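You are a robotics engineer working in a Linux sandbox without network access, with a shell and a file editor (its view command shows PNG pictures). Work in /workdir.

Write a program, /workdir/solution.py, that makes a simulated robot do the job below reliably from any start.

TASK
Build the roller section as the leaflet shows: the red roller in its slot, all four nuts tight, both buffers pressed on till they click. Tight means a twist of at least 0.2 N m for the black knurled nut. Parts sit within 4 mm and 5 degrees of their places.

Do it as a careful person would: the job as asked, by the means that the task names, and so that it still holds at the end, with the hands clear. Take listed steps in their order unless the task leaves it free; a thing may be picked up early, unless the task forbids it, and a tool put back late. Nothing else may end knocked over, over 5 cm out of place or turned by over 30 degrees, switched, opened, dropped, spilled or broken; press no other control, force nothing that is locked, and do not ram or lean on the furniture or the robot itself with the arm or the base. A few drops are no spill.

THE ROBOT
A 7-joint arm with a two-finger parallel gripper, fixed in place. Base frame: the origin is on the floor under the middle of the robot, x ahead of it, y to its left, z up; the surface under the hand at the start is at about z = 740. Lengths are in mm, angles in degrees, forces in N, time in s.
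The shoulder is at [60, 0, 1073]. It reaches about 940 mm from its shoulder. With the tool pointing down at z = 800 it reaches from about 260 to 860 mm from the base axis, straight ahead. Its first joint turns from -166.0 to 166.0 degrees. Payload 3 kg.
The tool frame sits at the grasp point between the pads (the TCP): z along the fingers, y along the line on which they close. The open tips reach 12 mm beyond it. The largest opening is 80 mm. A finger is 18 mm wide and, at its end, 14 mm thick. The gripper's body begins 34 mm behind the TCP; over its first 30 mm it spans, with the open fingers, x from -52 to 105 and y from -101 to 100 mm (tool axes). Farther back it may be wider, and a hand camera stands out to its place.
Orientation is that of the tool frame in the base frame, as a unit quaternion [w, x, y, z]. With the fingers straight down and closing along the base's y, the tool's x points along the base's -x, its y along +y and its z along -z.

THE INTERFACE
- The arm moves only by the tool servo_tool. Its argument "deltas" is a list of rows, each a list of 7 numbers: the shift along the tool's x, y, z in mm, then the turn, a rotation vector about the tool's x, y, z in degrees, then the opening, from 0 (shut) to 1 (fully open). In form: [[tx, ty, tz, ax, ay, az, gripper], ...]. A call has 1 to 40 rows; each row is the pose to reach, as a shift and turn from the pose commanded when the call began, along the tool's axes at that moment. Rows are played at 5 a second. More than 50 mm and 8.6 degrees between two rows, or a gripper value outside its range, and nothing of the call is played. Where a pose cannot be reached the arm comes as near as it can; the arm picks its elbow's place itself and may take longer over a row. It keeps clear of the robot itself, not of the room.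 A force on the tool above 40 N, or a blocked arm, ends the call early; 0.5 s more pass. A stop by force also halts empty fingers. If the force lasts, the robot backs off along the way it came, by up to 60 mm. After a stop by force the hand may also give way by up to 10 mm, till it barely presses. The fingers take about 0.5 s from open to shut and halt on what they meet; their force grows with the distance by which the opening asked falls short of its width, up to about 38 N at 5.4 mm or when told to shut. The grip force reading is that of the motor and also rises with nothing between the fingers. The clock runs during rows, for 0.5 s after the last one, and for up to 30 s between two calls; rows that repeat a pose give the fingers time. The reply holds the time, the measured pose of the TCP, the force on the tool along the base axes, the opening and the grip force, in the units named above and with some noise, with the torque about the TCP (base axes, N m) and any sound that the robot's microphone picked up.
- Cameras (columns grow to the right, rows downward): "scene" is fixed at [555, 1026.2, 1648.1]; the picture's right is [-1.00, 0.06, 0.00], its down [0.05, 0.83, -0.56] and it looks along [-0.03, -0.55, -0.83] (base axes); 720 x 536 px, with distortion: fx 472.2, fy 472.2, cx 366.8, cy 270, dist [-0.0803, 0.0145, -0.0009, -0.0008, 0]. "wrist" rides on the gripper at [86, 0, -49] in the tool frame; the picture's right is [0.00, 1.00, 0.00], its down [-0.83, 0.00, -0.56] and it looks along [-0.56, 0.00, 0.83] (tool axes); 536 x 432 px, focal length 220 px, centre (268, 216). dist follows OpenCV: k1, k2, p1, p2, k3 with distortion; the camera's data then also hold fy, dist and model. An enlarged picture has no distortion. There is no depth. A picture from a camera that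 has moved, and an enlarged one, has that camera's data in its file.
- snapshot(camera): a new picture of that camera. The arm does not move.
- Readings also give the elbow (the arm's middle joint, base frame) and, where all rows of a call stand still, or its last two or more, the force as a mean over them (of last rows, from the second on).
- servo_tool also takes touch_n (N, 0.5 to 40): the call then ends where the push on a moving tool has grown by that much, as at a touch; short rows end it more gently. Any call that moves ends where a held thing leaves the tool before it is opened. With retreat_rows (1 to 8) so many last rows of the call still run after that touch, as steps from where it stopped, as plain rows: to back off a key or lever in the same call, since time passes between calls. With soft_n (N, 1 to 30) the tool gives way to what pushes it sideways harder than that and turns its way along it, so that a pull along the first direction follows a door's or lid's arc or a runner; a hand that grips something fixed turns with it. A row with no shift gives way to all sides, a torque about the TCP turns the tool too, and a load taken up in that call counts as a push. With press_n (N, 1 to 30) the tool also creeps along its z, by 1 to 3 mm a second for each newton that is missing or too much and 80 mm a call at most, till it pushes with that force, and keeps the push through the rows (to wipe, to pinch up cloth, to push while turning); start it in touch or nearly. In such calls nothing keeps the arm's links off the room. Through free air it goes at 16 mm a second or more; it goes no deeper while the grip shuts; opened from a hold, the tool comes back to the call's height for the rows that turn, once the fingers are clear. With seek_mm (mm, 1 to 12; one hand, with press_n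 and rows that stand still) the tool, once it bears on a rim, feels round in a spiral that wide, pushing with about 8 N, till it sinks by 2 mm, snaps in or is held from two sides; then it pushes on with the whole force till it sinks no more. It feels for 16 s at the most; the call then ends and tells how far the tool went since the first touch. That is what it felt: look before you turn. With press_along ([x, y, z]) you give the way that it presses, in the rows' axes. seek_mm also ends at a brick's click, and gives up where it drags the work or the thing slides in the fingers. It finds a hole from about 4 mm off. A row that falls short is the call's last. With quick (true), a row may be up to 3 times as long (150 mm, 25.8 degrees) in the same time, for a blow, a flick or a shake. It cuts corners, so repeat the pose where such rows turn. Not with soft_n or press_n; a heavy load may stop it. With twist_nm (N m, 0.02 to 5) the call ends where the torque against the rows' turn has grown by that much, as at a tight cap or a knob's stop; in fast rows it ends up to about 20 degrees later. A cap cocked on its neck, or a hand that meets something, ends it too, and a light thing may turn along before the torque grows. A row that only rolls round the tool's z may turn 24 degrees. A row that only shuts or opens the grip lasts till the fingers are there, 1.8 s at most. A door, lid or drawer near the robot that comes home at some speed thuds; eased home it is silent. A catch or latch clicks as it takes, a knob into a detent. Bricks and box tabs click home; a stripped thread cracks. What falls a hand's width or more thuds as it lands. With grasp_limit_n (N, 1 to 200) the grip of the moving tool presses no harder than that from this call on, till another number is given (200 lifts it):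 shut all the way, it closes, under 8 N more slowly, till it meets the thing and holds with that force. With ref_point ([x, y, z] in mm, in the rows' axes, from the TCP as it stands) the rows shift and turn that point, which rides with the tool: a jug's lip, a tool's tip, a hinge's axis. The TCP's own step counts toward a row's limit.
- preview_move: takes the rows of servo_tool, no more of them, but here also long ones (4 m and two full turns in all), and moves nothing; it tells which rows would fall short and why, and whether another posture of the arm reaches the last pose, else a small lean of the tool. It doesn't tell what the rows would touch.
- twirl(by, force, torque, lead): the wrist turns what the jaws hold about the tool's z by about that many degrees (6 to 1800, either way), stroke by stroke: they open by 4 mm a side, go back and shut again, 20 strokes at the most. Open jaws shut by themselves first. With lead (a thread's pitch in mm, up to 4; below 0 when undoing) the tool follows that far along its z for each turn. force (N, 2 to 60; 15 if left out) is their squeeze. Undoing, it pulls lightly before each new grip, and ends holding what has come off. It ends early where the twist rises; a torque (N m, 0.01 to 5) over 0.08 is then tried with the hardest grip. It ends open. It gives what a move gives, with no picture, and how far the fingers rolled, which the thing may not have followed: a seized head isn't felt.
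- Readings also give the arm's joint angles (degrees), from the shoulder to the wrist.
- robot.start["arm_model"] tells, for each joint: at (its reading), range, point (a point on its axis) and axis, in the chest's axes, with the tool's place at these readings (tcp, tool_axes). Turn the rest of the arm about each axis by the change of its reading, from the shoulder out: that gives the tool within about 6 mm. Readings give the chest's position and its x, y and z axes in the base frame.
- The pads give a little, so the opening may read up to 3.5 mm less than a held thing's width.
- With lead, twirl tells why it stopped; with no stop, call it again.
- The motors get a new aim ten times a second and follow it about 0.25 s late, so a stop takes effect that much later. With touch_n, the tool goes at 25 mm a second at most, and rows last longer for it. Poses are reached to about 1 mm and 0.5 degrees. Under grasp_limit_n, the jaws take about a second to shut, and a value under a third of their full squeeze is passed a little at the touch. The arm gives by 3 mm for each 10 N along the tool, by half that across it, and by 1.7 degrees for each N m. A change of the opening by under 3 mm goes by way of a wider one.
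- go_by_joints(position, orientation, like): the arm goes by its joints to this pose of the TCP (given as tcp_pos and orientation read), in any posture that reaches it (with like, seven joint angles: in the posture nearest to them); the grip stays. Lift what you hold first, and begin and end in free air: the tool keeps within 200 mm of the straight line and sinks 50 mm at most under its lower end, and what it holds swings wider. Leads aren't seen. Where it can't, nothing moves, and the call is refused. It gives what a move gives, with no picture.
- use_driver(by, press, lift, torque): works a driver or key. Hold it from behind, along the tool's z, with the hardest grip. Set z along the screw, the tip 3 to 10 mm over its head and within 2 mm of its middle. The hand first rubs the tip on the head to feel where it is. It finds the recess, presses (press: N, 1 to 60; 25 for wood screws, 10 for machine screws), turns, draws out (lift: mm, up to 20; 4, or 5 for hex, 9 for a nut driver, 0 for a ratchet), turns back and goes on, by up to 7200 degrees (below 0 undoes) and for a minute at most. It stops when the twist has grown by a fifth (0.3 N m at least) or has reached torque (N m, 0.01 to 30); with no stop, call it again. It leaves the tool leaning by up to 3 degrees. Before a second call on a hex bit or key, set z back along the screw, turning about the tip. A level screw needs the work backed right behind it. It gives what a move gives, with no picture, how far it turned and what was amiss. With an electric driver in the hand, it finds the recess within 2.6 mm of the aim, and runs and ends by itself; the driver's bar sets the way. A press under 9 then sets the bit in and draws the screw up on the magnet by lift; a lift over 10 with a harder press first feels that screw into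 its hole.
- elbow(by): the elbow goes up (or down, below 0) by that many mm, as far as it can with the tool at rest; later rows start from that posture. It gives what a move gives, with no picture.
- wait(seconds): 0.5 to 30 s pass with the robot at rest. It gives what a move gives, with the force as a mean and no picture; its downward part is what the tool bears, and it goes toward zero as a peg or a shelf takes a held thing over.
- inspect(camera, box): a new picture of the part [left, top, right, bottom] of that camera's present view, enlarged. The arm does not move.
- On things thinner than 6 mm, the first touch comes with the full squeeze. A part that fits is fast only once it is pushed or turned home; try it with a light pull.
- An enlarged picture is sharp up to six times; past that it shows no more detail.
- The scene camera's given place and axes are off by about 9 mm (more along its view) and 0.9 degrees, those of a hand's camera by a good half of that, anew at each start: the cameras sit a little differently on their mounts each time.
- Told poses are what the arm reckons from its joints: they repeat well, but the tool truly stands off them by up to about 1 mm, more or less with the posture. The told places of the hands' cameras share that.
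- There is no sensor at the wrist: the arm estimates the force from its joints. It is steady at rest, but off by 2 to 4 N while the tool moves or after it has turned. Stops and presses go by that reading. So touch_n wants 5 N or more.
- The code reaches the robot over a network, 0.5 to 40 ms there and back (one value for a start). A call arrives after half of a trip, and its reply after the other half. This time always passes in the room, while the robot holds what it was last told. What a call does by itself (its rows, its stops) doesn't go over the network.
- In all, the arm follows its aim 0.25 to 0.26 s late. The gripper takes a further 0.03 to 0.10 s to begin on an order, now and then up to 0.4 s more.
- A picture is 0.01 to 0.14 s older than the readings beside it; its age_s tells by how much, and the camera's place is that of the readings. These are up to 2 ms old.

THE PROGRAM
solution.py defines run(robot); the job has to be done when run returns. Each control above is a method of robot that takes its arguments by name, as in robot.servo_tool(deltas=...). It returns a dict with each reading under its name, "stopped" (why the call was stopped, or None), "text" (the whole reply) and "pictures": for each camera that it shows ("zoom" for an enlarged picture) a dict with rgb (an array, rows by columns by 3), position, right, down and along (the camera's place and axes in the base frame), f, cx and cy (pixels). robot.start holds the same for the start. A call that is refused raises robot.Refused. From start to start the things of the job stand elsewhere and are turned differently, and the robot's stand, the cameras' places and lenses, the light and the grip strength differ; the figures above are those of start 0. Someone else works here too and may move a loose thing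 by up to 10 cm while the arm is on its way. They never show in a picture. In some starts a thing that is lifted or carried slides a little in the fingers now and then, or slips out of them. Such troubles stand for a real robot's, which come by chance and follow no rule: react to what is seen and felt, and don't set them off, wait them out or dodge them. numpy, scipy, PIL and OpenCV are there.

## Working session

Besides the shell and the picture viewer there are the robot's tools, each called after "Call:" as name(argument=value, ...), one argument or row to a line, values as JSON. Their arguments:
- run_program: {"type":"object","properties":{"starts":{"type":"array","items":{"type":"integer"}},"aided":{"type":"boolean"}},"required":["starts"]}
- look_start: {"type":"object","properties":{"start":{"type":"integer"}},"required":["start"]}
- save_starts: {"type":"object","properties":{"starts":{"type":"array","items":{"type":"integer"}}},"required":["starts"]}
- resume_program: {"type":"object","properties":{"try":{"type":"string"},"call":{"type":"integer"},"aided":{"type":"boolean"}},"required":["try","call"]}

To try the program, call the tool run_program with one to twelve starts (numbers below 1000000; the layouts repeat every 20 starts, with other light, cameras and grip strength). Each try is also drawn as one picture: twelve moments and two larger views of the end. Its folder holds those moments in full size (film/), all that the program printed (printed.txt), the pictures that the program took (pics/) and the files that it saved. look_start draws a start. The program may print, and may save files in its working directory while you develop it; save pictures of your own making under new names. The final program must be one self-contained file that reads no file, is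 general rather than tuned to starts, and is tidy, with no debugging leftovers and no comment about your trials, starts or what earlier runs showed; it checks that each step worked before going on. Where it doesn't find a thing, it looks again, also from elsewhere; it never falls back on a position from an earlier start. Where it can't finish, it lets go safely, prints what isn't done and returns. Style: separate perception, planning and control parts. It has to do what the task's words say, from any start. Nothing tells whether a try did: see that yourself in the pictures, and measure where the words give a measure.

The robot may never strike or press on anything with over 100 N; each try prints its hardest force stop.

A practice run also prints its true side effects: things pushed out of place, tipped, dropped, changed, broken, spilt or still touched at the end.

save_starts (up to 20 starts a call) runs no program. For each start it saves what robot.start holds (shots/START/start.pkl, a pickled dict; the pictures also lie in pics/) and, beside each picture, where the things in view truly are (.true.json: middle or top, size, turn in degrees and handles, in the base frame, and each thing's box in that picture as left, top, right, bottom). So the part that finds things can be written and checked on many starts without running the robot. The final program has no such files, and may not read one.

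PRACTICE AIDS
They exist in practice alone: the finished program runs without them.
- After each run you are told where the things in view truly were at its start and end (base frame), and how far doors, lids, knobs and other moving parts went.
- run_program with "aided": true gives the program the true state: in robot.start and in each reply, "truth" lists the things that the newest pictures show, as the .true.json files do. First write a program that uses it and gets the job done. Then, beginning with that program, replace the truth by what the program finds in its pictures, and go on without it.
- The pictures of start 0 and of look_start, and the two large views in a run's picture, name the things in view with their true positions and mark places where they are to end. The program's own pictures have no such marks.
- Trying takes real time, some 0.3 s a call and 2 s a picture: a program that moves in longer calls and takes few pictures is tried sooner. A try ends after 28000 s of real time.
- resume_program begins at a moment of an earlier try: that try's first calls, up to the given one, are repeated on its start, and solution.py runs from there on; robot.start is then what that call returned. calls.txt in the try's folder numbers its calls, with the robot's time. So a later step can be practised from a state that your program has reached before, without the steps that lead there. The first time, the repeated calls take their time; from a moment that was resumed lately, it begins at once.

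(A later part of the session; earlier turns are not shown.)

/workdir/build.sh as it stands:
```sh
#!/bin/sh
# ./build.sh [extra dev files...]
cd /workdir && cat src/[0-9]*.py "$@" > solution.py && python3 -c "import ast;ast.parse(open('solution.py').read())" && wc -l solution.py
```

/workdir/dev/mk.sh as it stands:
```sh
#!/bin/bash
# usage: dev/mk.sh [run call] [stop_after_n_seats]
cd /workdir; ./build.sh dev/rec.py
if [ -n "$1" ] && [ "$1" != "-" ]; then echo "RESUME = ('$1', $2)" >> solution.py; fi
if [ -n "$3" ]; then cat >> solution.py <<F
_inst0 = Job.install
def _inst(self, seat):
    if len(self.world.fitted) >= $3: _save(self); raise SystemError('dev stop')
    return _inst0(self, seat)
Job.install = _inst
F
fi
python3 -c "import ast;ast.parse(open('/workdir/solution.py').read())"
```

```bash
cd /workdir && dev/mk.sh && tail -5 solution.py && awk 'length>120{print FILENAME": "FNR}' src/*.py; cp -r src backup/src_045; cat dev/rec.py
```

```text
1987 solution.py
    self.troubles = (Trouble, robot.Refused)
    self.arm.clicked = False
    for p in self.world.loose: p.sided = p.sided or p.kind is BUFFER
Job.find_part, Job.begin, Job.__init__ = _fetch, _begin, _init
Part.sided = False


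# ---- dev recorder ----
import pickle as _pk, time as _time, traceback as _tb
np.set_printoptions(precision=2, suppress=True, linewidth=200)
_STD = ('clock', 'tcp_pos', 'orientation', 'force', 'moment', 'gripper_width', 'gripper_force', 'joint angles', 'elbow', 'chest position', 'chest axes')
_trace = open('trace.txt', 'w'); _print = print
def print(*a, **k):
    _print(*a, file=_trace, flush=True); _print(*a) if not str(a[0]).startswith(('   ', '~')) else None
class _Rec:
    def __init__(s, robot):
        s._r = robot; s.start = robot.start; s.Refused = robot.Refused; s.log = [('start', {}, s._slim(robot.start))]; s.t0 = _time.time()
    def _slim(s, r):
        r = dict(r); r['pictures'] = {k: {a: b for a, b in v.items() if a != 'rgb'} for k, v in r.get('pictures', {}).items()}; return r
    def __getattr__(s, name):
        f = getattr(s._r, name)
        def call(**kw):
            r = f(**kw); s.log.append((name, kw, s._slim(r)))
            if name not in ('snapshot', 'inspect'):
                ex = [l for l in r['text'].split('\n') if l.split(':')[0] not in _STD and not l.startswith('joints allow') and not l.startswith('truth')]
                q = r.get('joint angles', [0] * 7)
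                print(f"   #{len(s.log)-1} {name[:5]} n={len(kw.get('deltas', []))} { {k: v for k, v in kw.items() if k != 'deltas'} or ''} p={r.get("tcp_pos")} F={r.get("force")} M={r.get("moment")[2]} w={r.get('gripper_width')} q3={q[2]:.0f} q7={q[6]:.0f} t={r.get('clock')} {ex or ''}")
            return r
        return call
_run = run
def run(robot):
    global REC
    REC = _Rec(robot)
    try: _run(REC)
    except Exception: print(_tb.format_exc())
    finally:
        _pk.dump(REC.log, open('log.pkl', 'wb')); print('real time', _time.time() - REC.t0)


def _spy(name, show):
    f = globals()[name]
    def g(*a, **k):
        t = _time.time(); r = f(*a, **k)
        try: print('~', name, show(r, *a), '(%.1fs)' % (_time.time() - t))
        except Exception as e: print('~', name, 'spy', repr(e))
        return r
    globals()[name] = g
def _pp(p): return f'{p.kind.name} {p.pose.p} x{p.pose.x} z{p.pose.z} seen {p.seen:.2f}'
def _pg(g): return g and f'tool {g.tool.p} yaw/lean {yaw_and_lean(g.tool)} open {g.opening} w {g.hold.width}'
_spy('find_parts', lambda r, *a: ''.join('\n~     ' + _pp(p) for p in r))
_spy('measure', lambda r, *a: _pp(r))
_pp0 = plan_pick
_spy('plan_pick', lambda r, *a: _pg(r)); _pp1 = plan_pick
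def plan_pick(*a): return (_pp1 if len(a) == 4 else _pp0)(*a)
_spy('plan_pull', lambda r, *a: r and (_pg(r[0]), [s.p for s in r[1]]))
_spy('fit_frame', lambda r, v, *a: (r[0].p, heading(r[0].x), r[1], v[0].camera.correction.p, rotvec(v[0].camera.correction.R)))
_spy('find_leaflet', lambda r, *a: r and (r.p, heading(r.x)))
def _spym(name, after=None):
    f = getattr(Job, name)
    def g(self, *a, **k):
        print('~ ==', name, getattr(a[0], 'name', '') if a else '', 'real %.0f' % (_time.time() - REC.t0)); r = f(self, *a, **k)
        if after: print('~', name, after(self))
        return r
    setattr(Job, name, g)
for _n in ('find_part', 'lay_in_the_open', 'place', 'tighten', 'survey', 'pull_clear', 'put_back', 'recover', 'make_way', 'press_home'): _spym(_n)
_loc = Job.locate
def _locate(self, part, doubt):
    pose = part.pose; f = _loc(self, part, doubt)
    if not self.grip: print('~ locate', part.kind.name, f and (pose.local(f.pose.p), rotvec(pose.R.T @ f.pose.R), round(f.seen, 2)))
    return f
Job.locate = _locate
_ll = Job.last_look
def _last(self, part, tool):
    t = _ll(self, part, tool); print('~ last look', t and t.p - tool.p); return t
Job.last_look = _last
_spym('measure_grip', lambda j: (j.grip.tool.inverse().p, rotvec(DOWN @ j.grip.tool.R.T), 'part', (j.arm.pose @ j.grip.tool.inverse()).p))

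# state pickles for resuming
class _P(_pk.Pickler):
    def persistent_id(s, o):
        if isinstance(o, _Rec): return 'REC'
        if isinstance(o, type) and globals().get(o.__name__) is o and o.__name__ in _CLS: return o.__name__
        if isinstance(o, View): return 'Z'
        if isinstance(o, Kind): return next(k for k, v in globals().items() if v is o)
class _U(_pk.Unpickler):
    def persistent_load(s, n): return globals()[n]
_CLS = {k for k, v in list(globals().items()) if isinstance(v, type) and v.__module__ == Job.__module__}
_fetch0, _begin0, _tight0 = Job.find_part, Job.begin, Job.tighten
RESUME = None
def _save(job):
    n = len(REC.log) - 1 + (RESUME[1] if RESUME else 0)
    with open(f'state_{n}.pkl', 'wb') as f: _P(f).dump({k: v for k, v in job.__dict__.items() if k != 'troubles'})
    print('~ state', n)
def _fetch(self, seat):
    _save(self); return _fetch0(self, seat)
def _begin(self):
    if not RESUME: return _begin0(self)
def _init(self, robot, _i=Job.__init__):
    if not RESUME: return _i(self, robot)
    import glob as _g
    self.__dict__.update(_U(open(_g.glob(f'/workdir/runs/{RESUME[0]}/state_{RESUME[1]}.pkl')[0], 'rb')).load())
    self.troubles = (Trouble, robot.Refused)
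    self.arm.clicked = False
    for p in self.world.loose: p.sided = p.sided or p.kind is BUFFER
Job.find_part, Job.begin, Job.__init__ = _fetch, _begin, _init
Part.sided = False
```

Call:
run_program(
  starts=[124,125,126,127,128,130,131,132,133,135,136,138],
)

```text
start 124: the program ran to its end; ended at 1212 s after 721 calls; force stops 0; side effects: none; picture: runs/046_start124/film.png
truly, at the start (base frame, mm): grey drum roller middle [695.0, 90.0, 770.0], turned 135.0 degrees; grey drum roller middle [599.0, 186.0, 770.0], turned 135.0 degrees; grey drum roller middle [827.0, 170.0, 770.0], turned 135.0 degrees; red brake roller middle [647.0, 138.0, 770.0], turned 135.0 degrees; grey drum roller middle [779.0, 218.0, 770.0], turned 135.0 degrees; blue keeper bar middle [417.0, 445.0, 758.0], turned 132.0 degrees; blue keeper bar middle [361.0, 390.0, 758.0], turned 132.0 degrees; black knurled nut middle [383.0, 671.0, 753.0], turned 135.0 degrees; black knurled nut middle [341.0, 695.0, 753.0], turned 124.0 degrees; yellow end buffer middle [320.0, 748.0, 768.0], turned 138.0 degrees; black knurled nut middle [355.0, 623.0, 753.0], turned 135.0 degrees; black knurled nut middle [301.0, 668.0, 753.0], turned 135.0 degrees; yellow end buffer middle [272.0, 717.0, 768.0], turned 136.0 degrees; leaflet middle [340.0, 220.0, 873.0], turned 135.0 degrees
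truly, at the end (base frame, mm): grey drum roller middle [649.0, 349.0, 782.0], turned 135.0 degrees; grey drum roller middle [605.0, 394.0, 782.0], turned 135.0 degrees; grey drum roller middle [560.0, 439.0, 782.0], turned 135.0 degrees; red brake roller middle [514.0, 485.0, 782.0], turned 135.0 degrees; grey drum roller middle [469.0, 529.0, 782.0], turned 135.0 degrees; blue keeper bar middle [591.0, 471.0, 790.0], turned 135.0 degrees; blue keeper bar middle [527.0, 406.0, 790.0], turned 135.0 degrees; black knurled nut middle [722.0, 339.0, 800.0], turned 110.0 degrees; black knurled nut middle [459.0, 602.0, 800.0], turned 100.0 degrees; yellow end buffer middle [421.0, 602.0, 810.0], turned 138.0 degrees; black knurled nut middle [658.0, 275.0, 800.0], turned 111.0 degrees; black knurled nut middle [395.0, 538.0, 800.0], turned 113.0 degrees; yellow end buffer middle [395.0, 576.0, 810.0], turned 91.0 degrees; leaflet middle [340.0, 220.0, 873.0], turned 135.0 degrees
roller 1: the part slipped out of the fingers
The roller section is built.
real time 1417.1308574676514

start 125: the program ran to its end; ended at 1140 s after 706 calls; force stops 0; side effects: none; picture: runs/046_start125/film.png
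truly, at the start (base frame, mm): grey drum roller middle [695.0, 90.0, 770.0], turned 135.0 degrees; grey drum roller middle [599.0, 186.0, 770.0], turned 135.0 degrees; grey drum roller middle [827.0, 170.0, 770.0], turned 135.0 degrees; red brake roller middle [647.0, 138.0, 770.0], turned 135.0 degrees; grey drum roller middle [779.0, 218.0, 770.0], turned 135.0 degrees; blue keeper bar middle [436.0, 417.0, 758.0], turned 138.0 degrees; blue keeper bar middle [393.0, 373.0, 758.0], turned 135.0 degrees; black knurled nut middle [383.0, 671.0, 753.0], turned 135.0 degrees; black knurled nut middle [337.0, 727.0, 753.0], turned 131.0 degrees; yellow end buffer middle [289.0, 743.0, 768.0], turned 131.0 degrees; black knurled nut middle [340.0, 629.0, 753.0], turned 135.0 degrees; black knurled nut middle [301.0, 668.0, 753.0], turned 135.0 degrees; yellow end buffer middle [274.0, 700.0, 768.0], turned 139.0 degrees; leaflet middle [340.0, 220.0, 873.0], turned 135.0 degrees
truly, at the end (base frame, mm): grey drum roller middle [650.0, 348.0, 782.0], turned 135.0 degrees; grey drum roller middle [605.0, 394.0, 782.0], turned 135.0 degrees; grey drum roller middle [559.0, 439.0, 782.0], turned 135.0 degrees; red brake roller middle [515.0, 484.0, 782.0], turned 135.0 degrees; grey drum roller middle [469.0, 530.0, 782.0], turned 135.0 degrees; blue keeper bar middle [591.0, 471.0, 790.0], turned 135.0 degrees; blue keeper bar middle [526.0, 407.0, 790.0], turned 135.0 degrees; black knurled nut middle [722.0, 339.0, 800.0], turned 113.0 degrees; black knurled nut middle [459.0, 602.0, 800.0], turned 109.0 degrees; yellow end buffer middle [422.0, 602.0, 810.0], turned 131.0 degrees; black knurled nut middle [658.0, 275.0, 800.0], turned 111.0 degrees; black knurled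 nut middle [395.0, 538.0, 800.0], turned 114.0 degrees; yellow end buffer middle [395.0, 576.0, 810.0], turned -176.0 degrees; leaflet middle [340.0, 220.0, 873.0], turned 135.0 degrees
The roller section is built.
real time 1383.9475021362305

start 126: the program ran to its end; ended at 1265 s after 772 calls; force stops 0; side effects: none; picture: runs/046_start126/film.png
truly, at the start (base frame, mm): grey drum roller middle [695.0, 90.0, 770.0], turned 135.0 degrees; grey drum roller middle [599.0, 186.0, 770.0], turned 135.0 degrees; grey drum roller middle [827.0, 170.0, 770.0], turned 135.0 degrees; red brake roller middle [647.0, 138.0, 770.0], turned 135.0 degrees; grey drum roller middle [779.0, 218.0, 770.0], turned 135.0 degrees; blue keeper bar middle [430.0, 416.0, 758.0], turned 135.0 degrees; blue keeper bar middle [391.0, 378.0, 758.0], turned 135.0 degrees; black knurled nut middle [386.0, 687.0, 753.0], turned 133.0 degrees; black knurled nut middle [332.0, 723.0, 753.0], turned 133.0 degrees; yellow end buffer middle [290.0, 757.0, 768.0], turned 135.0 degrees; black knurled nut middle [357.0, 629.0, 753.0], turned 130.0 degrees; black knurled nut middle [314.0, 651.0, 753.0], turned 145.0 degrees; yellow end buffer middle [258.0, 693.0, 768.0], turned 149.0 degrees; leaflet middle [304.0, 253.0, 873.0], turned 137.0 degrees
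truly, at the end (base frame, mm): grey drum roller middle [650.0, 349.0, 782.0], turned 135.0 degrees; grey drum roller middle [605.0, 394.0, 782.0], turned 135.0 degrees; grey drum roller middle [559.0, 439.0, 782.0], turned 135.0 degrees; red brake roller middle [514.0, 484.0, 782.0], turned 135.0 degrees; grey drum roller middle [469.0, 530.0, 782.0], turned 135.0 degrees; blue keeper bar middle [591.0, 472.0, 790.0], turned 135.0 degrees; blue keeper bar middle [526.0, 407.0, 790.0], turned 135.0 degrees; black knurled nut middle [722.0, 339.0, 800.0], turned 110.0 degrees; black knurled nut middle [459.0, 602.0, 800.0], turned 111.0 degrees; yellow end buffer middle [421.0, 602.0, 810.0], turned 135.0 degrees; black knurled nut middle [658.0, 275.0, 800.0], turned 108.0 degrees; black knurled nut middle [395.0, 538.0, 800.0], turned 111.0 degrees; yellow end buffer middle [395.0, 576.0, 810.0], turned -165.0 degrees; leaflet middle [304.0, 253.0, 873.0], turned 137.0 degrees
nut 4: the nut is not where it was
The roller section is built.
real time 1496.3239998817444

start 127: the program ran to its end; ended at 1141 s after 705 calls; force stops 0; side effects: none; picture: runs/046_start127/film.png
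truly, at the start (base frame, mm): grey drum roller middle [555.0, -428.0, 770.0], turned 90.0 degrees; grey drum roller middle [555.0, -292.0, 770.0], turned 90.0 degrees; grey drum roller middle [705.0, -464.0, 770.0], turned 90.0 degrees; red brake roller middle [555.0, -360.0, 770.0], turned 90.0 degrees; grey drum roller middle [705.0, -396.0, 770.0], turned 90.0 degrees; blue keeper bar middle [589.0, -9.0, 758.0], turned 90.0 degrees; blue keeper bar middle [513.0, 21.0, 744.0], turned 91.0 degrees; black knurled nut middle [728.0, 214.0, 753.0], turned 95.0 degrees; black knurled nut middle [745.0, 260.0, 753.0], turned 90.0 degrees; yellow end buffer middle [759.0, 325.0, 768.0], turned 90.0 degrees; black knurled nut middle [685.0, 204.0, 753.0], turned 90.0 degrees; black knurled nut middle [685.0, 260.0, 753.0], turned 90.0 degrees; yellow end buffer middle [698.0, 306.0, 768.0], turned 112.0 degrees
truly, at the end (base frame, mm): grey drum roller middle [706.0, -213.0, 782.0], turned 90.0 degrees; grey drum roller middle [706.0, -149.0, 782.0], turned 90.0 degrees; grey drum roller middle [706.0, -85.0, 782.0], turned 90.0 degrees; red brake roller middle [706.0, -21.0, 782.0], turned 90.0 degrees; grey drum roller middle [706.0, 43.0, 782.0], turned 90.0 degrees; blue keeper bar middle [751.0, -85.0, 790.0], turned 90.0 degrees; blue keeper bar middle [660.0, -85.0, 790.0], turned 90.0 degrees; black knurled nut middle [750.0, 101.0, 800.0], turned 73.0 degrees; black knurled nut middle [750.0, -271.0, 800.0], turned 69.0 degrees; yellow end buffer middle [724.0, 128.0, 810.0], turned 89.0 degrees; black knurled nut middle [660.0, -271.0, 800.0], turned 68.0 degrees; black knurled nut middle [660.0, 101.0, 800.0], turned 68.0 degrees; yellow end buffer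 middle [686.0, 128.0, 810.0], turned 160.0 degrees; leaflet middle [388.0, -67.0, 873.0], turned 90.0 degrees
The roller section is built.
real time 1391.5361018180847

start 128: the program ran to its end; ended at 1184 s after 727 calls; force stops 0; side effects: none; picture: runs/046_start128/film.png
truly, at the start (base frame, mm): grey drum roller middle [695.0, 90.0, 770.0], turned 135.0 degrees; grey drum roller middle [599.0, 186.0, 770.0], turned 135.0 degrees; grey drum roller middle [827.0, 170.0, 770.0], turned 135.0 degrees; red brake roller middle [647.0, 138.0, 770.0], turned 135.0 degrees; grey drum roller middle [779.0, 218.0, 770.0], turned 135.0 degrees; blue keeper bar middle [422.0, 417.0, 758.0], turned 132.0 degrees; blue keeper bar middle [392.0, 369.0, 758.0], turned 136.0 degrees; black knurled nut middle [368.0, 661.0, 753.0], turned 129.0 degrees; black knurled nut middle [343.0, 711.0, 753.0], turned 135.0 degrees; yellow end buffer middle [297.0, 729.0, 768.0], turned 138.0 degrees; black knurled nut middle [336.0, 613.0, 753.0], turned 129.0 degrees; black knurled nut middle [315.0, 679.0, 753.0], turned 137.0 degrees; yellow end buffer middle [261.0, 708.0, 768.0], turned 135.0 degrees; leaflet middle [297.0, 258.0, 873.0], turned 134.0 degrees
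truly, at the end (base frame, mm): grey drum roller middle [650.0, 348.0, 782.0], turned 135.0 degrees; grey drum roller middle [605.0, 394.0, 782.0], turned 135.0 degrees; grey drum roller middle [559.0, 439.0, 782.0], turned 135.0 degrees; red brake roller middle [514.0, 484.0, 782.0], turned 135.0 degrees; grey drum roller middle [469.0, 529.0, 782.0], turned 135.0 degrees; blue keeper bar middle [591.0, 471.0, 790.0], turned 135.0 degrees; blue keeper bar middle [527.0, 406.0, 790.0], turned 135.0 degrees; black knurled nut middle [459.0, 602.0, 800.0], turned 105.0 degrees; black knurled nut middle [722.0, 339.0, 800.0], turned 112.0 degrees; yellow end buffer middle [422.0, 602.0, 810.0], turned 139.0 degrees; black knurled nut middle [395.0, 538.0, 800.0], turned 121.0 degrees; black knurled nut middle [658.0, 275.0, 800.0], turned 112.0 degrees; yellow end buffer middle [395.0, 576.0, 810.0], turned 90.0 degrees; leaflet middle [297.0, 258.0, 873.0], turned 134.0 degrees
roller 4: the part slipped out of the fingers
The roller section is built.
real time 1431.850251674652

start 130: the program ran to its end; ended at 1151 s after 708 calls; force stops 0; side effects: none; picture: runs/046_start130/film.png
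truly, at the start (base frame, mm): grey drum roller middle [695.0, 90.0, 770.0], turned 135.0 degrees; grey drum roller middle [599.0, 186.0, 770.0], turned 135.0 degrees; grey drum roller middle [827.0, 170.0, 770.0], turned 135.0 degrees; red brake roller middle [647.0, 138.0, 770.0], turned 135.0 degrees; grey drum roller middle [779.0, 218.0, 770.0], turned 135.0 degrees; blue keeper bar middle [437.0, 414.0, 758.0], turned 138.0 degrees; blue keeper bar middle [395.0, 370.0, 758.0], turned 135.0 degrees; black knurled nut middle [367.0, 664.0, 753.0], turned 139.0 degrees; black knurled nut middle [319.0, 716.0, 753.0], turned 153.0 degrees; yellow end buffer middle [288.0, 751.0, 768.0], turned 133.0 degrees; black knurled nut middle [340.0, 629.0, 753.0], turned 135.0 degrees; black knurled nut middle [301.0, 668.0, 753.0], turned 135.0 degrees; yellow end buffer middle [259.0, 706.0, 768.0], turned 137.0 degrees; leaflet middle [313.0, 254.0, 873.0], turned 132.0 degrees
truly, at the end (base frame, mm): grey drum roller middle [650.0, 348.0, 782.0], turned 135.0 degrees; grey drum roller middle [605.0, 394.0, 782.0], turned 135.0 degrees; grey drum roller middle [560.0, 439.0, 782.0], turned 135.0 degrees; red brake roller middle [514.0, 484.0, 782.0], turned 135.0 degrees; grey drum roller middle [469.0, 530.0, 782.0], turned 135.0 degrees; blue keeper bar middle [591.0, 471.0, 790.0], turned 135.0 degrees; blue keeper bar middle [527.0, 406.0, 790.0], turned 135.0 degrees; black knurled nut middle [722.0, 339.0, 800.0], turned 116.0 degrees; black knurled nut middle [459.0, 602.0, 800.0], turned 134.0 degrees; yellow end buffer middle [422.0, 602.0, 810.0], turned 133.0 degrees; black knurled nut middle [658.0, 275.0, 800.0], turned 115.0 degrees; black knurled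 nut middle [395.0, 538.0, 800.0], turned 112.0 degrees; yellow end buffer middle [395.0, 576.0, 810.0], turned 91.0 degrees; leaflet middle [313.0, 254.0, 873.0], turned 132.0 degrees
The roller section is built.
real time 1422.8350040912628

start 131: the program ran to its end; ended at 1160 s after 726 calls; force stops 0; side effects: none; picture: runs/046_start131/film.png
truly, at the start (base frame, mm): grey drum roller middle [695.0, 90.0, 770.0], turned 135.0 degrees; grey drum roller middle [599.0, 186.0, 770.0], turned 135.0 degrees; grey drum roller middle [827.0, 170.0, 770.0], turned 135.0 degrees; red brake roller middle [647.0, 138.0, 770.0], turned 135.0 degrees; grey drum roller middle [779.0, 218.0, 770.0], turned 135.0 degrees; blue keeper bar middle [445.0, 422.0, 758.0], turned 134.0 degrees; blue keeper bar middle [388.0, 369.0, 758.0], turned 133.0 degrees; black knurled nut middle [383.0, 671.0, 753.0], turned 135.0 degrees; black knurled nut middle [339.0, 690.0, 753.0], turned 134.0 degrees; yellow end buffer middle [319.0, 746.0, 768.0], turned 139.0 degrees; black knurled nut middle [351.0, 642.0, 753.0], turned 133.0 degrees; black knurled nut middle [279.0, 679.0, 753.0], turned 123.0 degrees; yellow end buffer middle [258.0, 723.0, 768.0], turned 138.0 degrees; leaflet middle [336.0, 215.0, 873.0], turned 135.0 degrees
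truly, at the end (base frame, mm): grey drum roller middle [650.0, 349.0, 782.0], turned 135.0 degrees; grey drum roller middle [605.0, 394.0, 782.0], turned 135.0 degrees; grey drum roller middle [559.0, 439.0, 782.0], turned 135.0 degrees; red brake roller middle [515.0, 484.0, 782.0], turned 135.0 degrees; grey drum roller middle [469.0, 529.0, 782.0], turned 135.0 degrees; blue keeper bar middle [591.0, 471.0, 790.0], turned 135.0 degrees; blue keeper bar middle [526.0, 406.0, 790.0], turned 135.0 degrees; black knurled nut middle [722.0, 339.0, 800.0], turned 112.0 degrees; black knurled nut middle [459.0, 602.0, 800.0], turned 111.0 degrees; yellow end buffer middle [422.0, 602.0, 810.0], turned 141.0 degrees; black knurled nut middle [658.0, 275.0, 800.0], turned 97.0 degrees; black knurled nut middle [395.0, 538.0, 800.0], turned 98.0 degrees; yellow end buffer middle [395.0, 576.0, 810.0], turned -177.0 degrees; leaflet middle [336.0, 215.0, 873.0], turned 135.0 degrees
The roller section is built.
real time 1439.4028356075287

start 132: the program ran to its end; ended at 1250 s after 763 calls; force stops 0; side effects: none; picture: runs/046_start132/film.png
truly, at the start (base frame, mm): grey drum roller middle [695.0, 90.0, 770.0], turned 135.0 degrees; grey drum roller middle [599.0, 186.0, 770.0], turned 135.0 degrees; grey drum roller middle [827.0, 170.0, 770.0], turned 135.0 degrees; red brake roller middle [647.0, 138.0, 770.0], turned 135.0 degrees; grey drum roller middle [779.0, 218.0, 770.0], turned 135.0 degrees; blue keeper bar middle [396.0, 440.0, 758.0], turned 133.0 degrees; blue keeper bar middle [366.0, 394.0, 758.0], turned 133.0 degrees; black knurled nut middle [383.0, 672.0, 753.0], turned 136.0 degrees; black knurled nut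 middle [329.0, 704.0, 753.0], turned 131.0 degrees; yellow end buffer middle [294.0, 737.0, 768.0], turned 137.0 degrees; black knurled nut middle [340.0, 629.0, 753.0], turned 135.0 degrees; black knurled nut middle [302.0, 669.0, 753.0], turned 132.0 degrees; yellow end buffer middle [261.0, 708.0, 768.0], turned 135.0 degrees; leaflet middle [314.0, 250.0, 873.0], turned 134.0 degrees
truly, at the end (base frame, mm): grey drum roller middle [650.0, 348.0, 782.0], turned 135.0 degrees; grey drum roller middle [605.0, 394.0, 782.0], turned 135.0 degrees; grey drum roller middle [559.0, 440.0, 782.0], turned 135.0 degrees; red brake roller middle [514.0, 484.0, 782.0], turned 135.0 degrees; grey drum roller middle [469.0, 530.0, 782.0], turned 135.0 degrees; blue keeper bar middle [591.0, 471.0, 790.0], turned 135.0 degrees; blue keeper bar middle [526.0, 406.0, 790.0], turned 135.0 degrees; black knurled nut middle [722.0, 339.0, 800.0], turned 110.0 degrees; black knurled nut middle [459.0, 602.0, 800.0], turned 108.0 degrees; yellow end buffer middle [421.0, 602.0, 810.0], turned 140.0 degrees; black knurled nut middle [658.0, 275.0, 800.0], turned 113.0 degrees; black knurled nut middle [395.0, 538.0, 800.0], turned 110.0 degrees; yellow end buffer middle [395.0, 576.0, 810.0], turned 90.0 degrees; leaflet middle [314.0, 250.0, 873.0], turned 134.0 degrees
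The roller section is built.
real time 1501.0937039852142

start 133: the program ran to its end; ended at 1219 s after 725 calls; force stops 0; side effects: none; picture: runs/046_start133/film.png
truly, at the start (base frame, mm): grey drum roller middle [695.0, 90.0, 770.0], turned 135.0 degrees; grey drum roller middle [599.0, 186.0, 770.0], turned 135.0 degrees; grey drum roller middle [827.0, 170.0, 770.0], turned 135.0 degrees; red brake roller middle [647.0, 138.0, 770.0], turned 135.0 degrees; grey drum roller middle [779.0, 218.0, 770.0], turned 135.0 degrees; blue keeper bar middle [421.0, 411.0, 758.0], turned 137.0 degrees; blue keeper bar middle [346.0, 378.0, 748.0], turned 132.0 degrees; black knurled nut middle [380.0, 654.0, 753.0], turned 131.0 degrees; black knurled nut middle [342.0, 693.0, 753.0], turned 122.0 degrees; yellow end buffer middle [303.0, 748.0, 768.0], turned 125.0 degrees; black knurled nut middle [340.0, 629.0, 753.0], turned 135.0 degrees; black knurled nut middle [284.0, 672.0, 753.0], turned 135.0 degrees; yellow end buffer middle [246.0, 713.0, 768.0], turned 136.0 degrees; leaflet middle [323.0, 230.0, 873.0], turned 135.0 degrees
truly, at the end (base frame, mm): grey drum roller middle [650.0, 349.0, 782.0], turned 135.0 degrees; grey drum roller middle [605.0, 394.0, 782.0], turned 135.0 degrees; grey drum roller middle [559.0, 439.0, 782.0], turned 135.0 degrees; red brake roller middle [515.0, 484.0, 782.0], turned 135.0 degrees; grey drum roller middle [469.0, 529.0, 782.0], turned 135.0 degrees; blue keeper bar middle [591.0, 471.0, 790.0], turned 135.0 degrees; blue keeper bar middle [527.0, 406.0, 790.0], turned 135.0 degrees; black knurled nut middle [722.0, 339.0, 800.0], turned 113.0 degrees; black knurled nut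 middle [459.0, 602.0, 800.0], turned 105.0 degrees; yellow end buffer middle [422.0, 602.0, 810.0], turned 126.0 degrees; black knurled nut middle [658.0, 275.0, 800.0], turned 116.0 degrees; black knurled nut middle [395.0, 538.0, 800.0], turned 114.0 degrees; yellow end buffer middle [395.0, 576.0, 810.0], turned 91.0 degrees; leaflet middle [323.0, 230.0, 873.0], turned 135.0 degrees
roller 4: the part slipped out of the fingers
The roller section is built.
real time 1444.9505786895752

start 135: the program ran to its end; ended at 1273 s after 818 calls; force stops 0; side effects: none; picture: runs/046_start135/film.png
truly, at the start (base frame, mm): grey drum roller middle [695.0, 90.0, 770.0], turned 135.0 degrees; grey drum roller middle [599.0, 186.0, 770.0], turned 135.0 degrees; grey drum roller middle [827.0, 170.0, 770.0], turned 135.0 degrees; red brake roller middle [647.0, 138.0, 770.0], turned 135.0 degrees; grey drum roller middle [779.0, 218.0, 770.0], turned 135.0 degrees; blue keeper bar middle [427.0, 411.0, 758.0], turned 138.0 degrees; blue keeper bar middle [378.0, 368.0, 753.0], turned 140.0 degrees; black knurled nut middle [368.0, 664.0, 753.0], turned 130.0 degrees; black knurled nut middle [343.0, 710.0, 753.0], turned 142.0 degrees; yellow end buffer middle [305.0, 749.0, 768.0], turned 160.0 degrees; black knurled nut middle [340.0, 629.0, 753.0], turned 135.0 degrees; black knurled nut middle [301.0, 668.0, 753.0], turned 135.0 degrees; yellow end buffer middle [278.0, 706.0, 768.0], turned 139.0 degrees; leaflet middle [370.0, 178.0, 873.0], turned 134.0 degrees
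truly, at the end (base frame, mm): grey drum roller middle [650.0, 349.0, 782.0], turned 135.0 degrees; grey drum roller middle [605.0, 394.0, 782.0], turned 135.0 degrees; grey drum roller middle [559.0, 439.0, 782.0], turned 135.0 degrees; red brake roller middle [514.0, 484.0, 782.0], turned 135.0 degrees; grey drum roller middle [469.0, 530.0, 782.0], turned 135.0 degrees; blue keeper bar middle [591.0, 472.0, 790.0], turned 135.0 degrees; blue keeper bar middle [527.0, 406.0, 790.0], turned 135.0 degrees; black knurled nut middle [722.0, 339.0, 800.0], turned 111.0 degrees; black knurled nut middle [459.0, 602.0, 800.0], turned 122.0 degrees; yellow end buffer middle [421.0, 602.0, 810.0], turned 160.0 degrees; black knurled nut middle [658.0, 275.0, 800.0], turned 116.0 degrees; black knurled nut middle [395.0, 538.0, 800.0], turned 114.0 degrees; yellow end buffer middle [395.0, 576.0, 810.0], turned -175.0 degrees; leaflet middle [370.0, 178.0, 873.0], turned 134.0 degrees
bar 1: bar 1 did not go down into its place
bar 1: bar 1 did not go down into its place
bar 1: bar 1 did not go down into its place
bar 1: bar 1 did not go down into its place
bar 1: bar 1 did not go down into its place
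The roller section is built.
real time 1472.3647356033325

start 136: the program ran to its end; ended at 1184 s after 719 calls; force stops 0; side effects: none; picture: runs/046_start136/film.png
truly, at the start (base frame, mm): grey drum roller middle [695.0, 90.0, 770.0], turned 135.0 degrees; grey drum roller middle [599.0, 186.0, 770.0], turned 135.0 degrees; grey drum roller middle [827.0, 170.0, 770.0], turned 135.0 degrees; red brake roller middle [647.0, 138.0, 770.0], turned 135.0 degrees; grey drum roller middle [779.0, 218.0, 770.0], turned 135.0 degrees; blue keeper bar middle [420.0, 415.0, 758.0], turned 132.0 degrees; blue keeper bar middle [376.0, 354.0, 748.0], turned 136.0 degrees; black knurled nut middle [381.0, 670.0, 753.0], turned 141.0 degrees; black knurled nut middle [333.0, 725.0, 753.0], turned 118.0 degrees; yellow end buffer middle [283.0, 750.0, 768.0], turned 137.0 degrees; black knurled nut middle [340.0, 629.0, 753.0], turned 135.0 degrees; black knurled nut middle [315.0, 675.0, 753.0], turned 139.0 degrees; yellow end buffer middle [261.0, 690.0, 768.0], turned 135.0 degrees; leaflet middle [340.0, 220.0, 873.0], turned 135.0 degrees
truly, at the end (base frame, mm): grey drum roller middle [650.0, 349.0, 782.0], turned 135.0 degrees; grey drum roller middle [605.0, 394.0, 782.0], turned 135.0 degrees; grey drum roller middle [559.0, 439.0, 782.0], turned 135.0 degrees; red brake roller middle [514.0, 484.0, 782.0], turned 135.0 degrees; grey drum roller middle [469.0, 530.0, 782.0], turned 135.0 degrees; blue keeper bar middle [591.0, 471.0, 790.0], turned 135.0 degrees; blue keeper bar middle [527.0, 407.0, 790.0], turned 135.0 degrees; black knurled nut middle [722.0, 339.0, 800.0], turned 120.0 degrees; black knurled nut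 middle [459.0, 602.0, 800.0], turned 98.0 degrees; yellow end buffer middle [421.0, 602.0, 810.0], turned 137.0 degrees; black knurled nut middle [658.0, 275.0, 800.0], turned 115.0 degrees; black knurled nut middle [395.0, 538.0, 800.0], turned 119.0 degrees; yellow end buffer middle [395.0, 576.0, 810.0], turned 87.0 degrees; leaflet middle [340.0, 220.0, 873.0], turned 135.0 degrees
The roller section is built.
real time 1425.4396150112152

start 138: the program ran to its end; ended at 1408 s after 726 calls; force stops 0; side effects: none; picture: runs/046_start138/film.png
truly, at the start (base frame, mm): grey drum roller middle [695.0, 90.0, 770.0], turned 135.0 degrees; grey drum roller middle [599.0, 186.0, 770.0], turned 135.0 degrees; grey drum roller middle [827.0, 170.0, 770.0], turned 135.0 degrees; red brake roller middle [647.0, 138.0, 770.0], turned 135.0 degrees; grey drum roller middle [779.0, 218.0, 770.0], turned 135.0 degrees; blue keeper bar middle [400.0, 431.0, 758.0], turned 134.0 degrees; blue keeper bar middle [357.0, 383.0, 752.0], turned 138.0 degrees; black knurled nut middle [377.0, 653.0, 753.0], turned 132.0 degrees; black knurled nut middle [345.0, 685.0, 753.0], turned 129.0 degrees; yellow end buffer middle [289.0, 745.0, 768.0], turned 134.0 degrees; black knurled nut middle [340.0, 629.0, 753.0], turned 135.0 degrees; black knurled nut middle [301.0, 668.0, 753.0], turned 135.0 degrees; yellow end buffer middle [260.0, 692.0, 768.0], turned 142.0 degrees; leaflet middle [351.0, 201.0, 873.0], turned 135.0 degrees
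truly, at the end (base frame, mm): grey drum roller middle [650.0, 348.0, 782.0], turned 135.0 degrees; grey drum roller middle [605.0, 394.0, 782.0], turned 135.0 degrees; grey drum roller middle [560.0, 439.0, 782.0], turned 135.0 degrees; red brake roller middle [514.0, 484.0, 782.0], turned 135.0 degrees; grey drum roller middle [469.0, 530.0, 782.0], turned 135.0 degrees; blue keeper bar middle [591.0, 471.0, 790.0], turned 135.0 degrees; blue keeper bar middle [526.0, 406.0, 790.0], turned 135.0 degrees; black knurled nut middle [722.0, 339.0, 800.0], turned 108.0 degrees; black knurled nut middle [459.0, 602.0, 800.0], turned 108.0 degrees; yellow end buffer middle [289.0, 745.0, 768.0], turned 134.0 degrees; black knurled nut middle [377.0, 464.0, 745.0], turned 151.0 degrees; black knurled nut middle [658.0, 275.0, 800.0], turned 111.0 degrees; yellow end buffer middle [260.0, 692.0, 768.0], turned 142.0 degrees; leaflet middle [351.0, 201.0, 873.0], turned 135.0 degrees
roller 2: the part slipped out of the fingers
roller 3: the part slipped out of the fingers
nut 3: the part slipped out of the fingers
nut 4: the hand has no room to take the nut
nut 4: the hand has no room to take the nut
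nut 4: the hand has no room to take the nut
nut 4: the hand has no room to take the nut
nut 4: the hand has no room to take the nut
nut 4: the hand has no room to take the nut
nut 4: the hand has no room to take the nut
nut 4: the hand has no room to take the nut
nut 4: the hand has no room to take the nut
nut 4: the hand has no room to take the nut
Stopped: nut 4 could not be fitted. Not done: nut 4, buffer 1, buffer 2.
real time 1646.0568568706512
```

```bash
cd /workdir; grep -n "nut 3\|nut 4" runs/046_start138/trace.txt | head -30; awk '/nut 3: the part slipped/{f=1} f' runs/046_start138/trace.txt | grep -v "^   #" | head -90 | cut -c1-200; ls runs/046_start138 | head -50
```

```text
547:~ == find_part nut 3 real 1084
558:~ == place nut 3 real 1099
560:nut 3: the part slipped out of the fingers
561:~ == recover nut 3 real 1114
565:~ == find_part nut 3 real 1118
590:~ == place nut 3 real 1157
601:~ == tighten nut 3 real 1189
687:~ == find_part nut 4 real 1323
692:nut 4: the hand has no room to take the nut
693:~ == recover nut 4 real 1337
697:~ == find_part nut 4 real 1340
715:nut 4: the hand has no room to take the nut
716:~ == recover nut 4 real 1372
720:~ == find_part nut 4 real 1376
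738:nut 4: the hand has no room to take the nut
739:~ == recover nut 4 real 1409
743:~ == find_part nut 4 real 1413
761:nut 4: the hand has no room to take the nut
762:~ == recover nut 4 real 1443
766:~ == find_part nut 4 real 1446
784:nut 4: the hand has no room to take the nut
785:~ == recover nut 4 real 1475
789:~ == find_part nut 4 real 1478
807:nut 4: the hand has no room to take the nut
808:~ == recover nut 4 real 1506
812:~ == find_part nut 4 real 1509
830:nut 4: the hand has no room to take the nut
831:~ == recover nut 4 real 1538
835:~ == find_part nut 4 real 1541
854:nut 4: the hand has no room to take the nut
nut 3: the part slipped out of the fingers
~ == recover nut 3 real 1114
~ state 490
~ == find_part nut 3 real 1118
~ == survey  real 1118
~ find_leaflet (array([419.09, 270.95, 740.85]), np.float64(135.24737091670045)) (1.5s)
~ find_parts  (0.0s)
~ find_parts  (0.0s)
~ find_parts  (0.0s)
~ find_parts 
~     nut [299.18 669.58 754.8 ] x[-0.71  0.7  -0.13] z[-0.03  0.15  0.99] seen 1.00
~     nut [375.57 465.76 746.38] x[-0.71  0.7   0.08] z[ 0.02 -0.1   0.99] seen 0.99 (2.1s)
~ find_parts 
~     buffer [258.35 693.55 768.61] x[-0.71  0.71  0.02] z[ 0.   -0.03  1.  ] seen 0.98
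~     buffer [287.9  747.26 768.73] x[-0.71  0.71 -0.01] z[0.01 0.01 1.  ] seen 0.97 (2.0s)
~ measure nut [300.02 668.79 755.1 ] x[-0.71  0.71 -0.  ] z[-0.  0.  1.] seen 0.99 (0.0s)
~ plan_pick tool [300.02 668.79 767.6 ] yaw/lean (np.float64(315.10177373618535), array([-0., -0.,  0.])) open 33.0 w 26 (0.1s)
~ last look [-0.63  0.05 -0.86]
~ == place nut 3 real 1157
~ == measure_grip  real 1181
~ measure_grip (array([-0.08,  0.06, 12.54]), array([-0.01, -0.95,  0.07]), 'part', array([657.99, 276.58, 818.77]))
~ == tighten nut 3 real 1189
~ locate nut (array([-0.39,  0.35,  3.62]), array([0.63, 1.58, 0.  ]), np.float64(1.0))
~ locate nut (array([-0.65,  0.33,  0.17]), array([-0.76, -0.18,  0.  ]), np.float64(1.0))
~ state 600
~ == find_part nut 4 real 1323
~ measure nut [376.29 464.72 747.08] x[-0.71  0.71  0.  ] z[ 0. -0.  1.] seen 1.00 (0.1s)
~ plan_pick None (1.8s)
nut 4: the hand has no room to take the nut
~ == recover nut 4 real 1337
~ state 606
~ == find_part nut 4 real 1340
~ == survey  real 1340
~ find_leaflet (array([417.28, 269.29, 741.19]), np.float64(135.3060925607399)) (1.6s)
~ find_parts  (0.0s)
~ find_parts  (0.0s)
~ find_parts  (0.0s)
~ find_parts 
~     nut [374.97 465.63 747.93] x[-0.7   0.7  -0.12] z[-0.13  0.04  0.99] seen 0.97 (1.8s)
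~ find_parts 
~     buffer [258.15 692.55 769.39] x[-0.71  0.71 -0.  ] z[0.   0.01 1.  ] seen 0.99
~     buffer [287.76 746.2  770.19] x[-0.71  0.71  0.01] z[ 0.01 -0.    1.  ] seen 0.98 (2.0s)
~ measure nut [376.43 464.86 747.28] x[-0.71  0.71  0.  ] z[ 0. -0.  1.] seen 1.00 (0.1s)
~ plan_pick None (2.4s)
nut 4: the hand has no room to take the nut
~ == recover nut 4 real 1372
~ state 619
~ == find_part nut 4 real 1376
~ == survey  real 1376
~ find_leaflet (array([419.21, 270.96, 741.26]), np.float64(135.23093174786172)) (1.9s)
~ find_parts  (0.0s)
~ find_parts  (0.0s)
~ find_parts  (0.0s)
~ find_parts 
~     nut [375.65 465.7  746.41] x[-0.71  0.7   0.12] z[ 0.05 -0.12  0.99] seen 0.95 (2.4s)
~ find_parts 
~     buffer [258.42 693.06 769.04] x[-0.71  0.71 -0.01] z[-0.01  0.    1.  ] seen 0.99
~     buffer [287.94 747.27 768.85] x[-0.71  0.71 -0.01] z[0.   0.02 1.  ] seen 0.95 (2.3s)
~ measure nut [376.21 464.88 746.89] x[-0.71  0.71  0.  ] z[ 0. -0.  1.] seen 0.99 (0.0s)
~ plan_pick None (1.9s)
nut 4: the hand has no room to take the nut
~ == recover nut 4 real 1409
~ state 632
~ == find_part nut 4 real 1413
~ == survey  real 1413
~ find_leaflet (array([417.09, 268.99, 740.85]), np.float64(135.26674469038576)) (1.4s)
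~ find_parts  (0.0s)
~ find_parts  (0.0s)
~ find_parts  (0.0s)
~ find_parts 
~     nut [374.77 465.5  748.05] x[-0.7   0.71 -0.07] z[-0.12 -0.02  0.99] seen 0.99 (2.1s)
~ find_parts 
~     buffer [258.21 692.83 769.38] x[-0.71  0.71  0.01] z[ 0.   -0.01  1.  ] seen 0.98
~     buffer [287.48 746.51 769.63] x[-0.71  0.71 -0.  ] z[0.   0.01 1.  ] seen 0.98 (2.3s)
~ measure nut [376.21 465.05 746.91] x[-0.71  0.71 -0.  ] z[-0.  0.  1.] seen 0.98 (0.1s)
~ plan_pick None (2.1s)
nut 4: the hand has no room to take the nut
~ == recover nut 4 real 1443
~ state 645
~ == find_part nut 4 real 1446
~ == survey  real 1446
~ find_leaflet (array([419.22, 271.05, 741.25]), np.float64(135.23030145945532)) (1.4s)
~ find_parts  (0.0s)
~ find_parts  (0.0s)
~ find_parts  (0.0s)
~ find_parts 
~     nut [375.59 465.84 746.55] x[-0.71  0.7   0.07] z[-0.01 -0.1   0.99] seen 0.98 (2.0s)
~ find_parts 
~     buffer [258.38 693.45 769.34] x[-0.71  0.71 -0.  ] z[-0.01 -0.01  1.  ] seen 0.97
~     buffer [287.89 747.34 769.1 ] x[-0.71  0.71 -0.01] z[0.01 0.02 1.  ] seen 0.96 (2.0s)
calls.txt
film
film.png
log.pkl
pics
printed.txt
solution.py
state_104.pkl
state_131.pkl
state_151.pkl
state_187.pkl
state_249.pkl
state_273.pkl
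state_30.pkl
state_314.pkl
state_396.pkl
state_477.pkl
state_490.pkl
state_50.pkl
state_600.pkl
state_606.pkl
state_619.pkl
state_62.pkl
state_632.pkl
state_645.pkl
state_658.pkl
state_671.pkl
state_684.pkl
state_698.pkl
state_711.pkl
state_91.pkl
trace.txt
```

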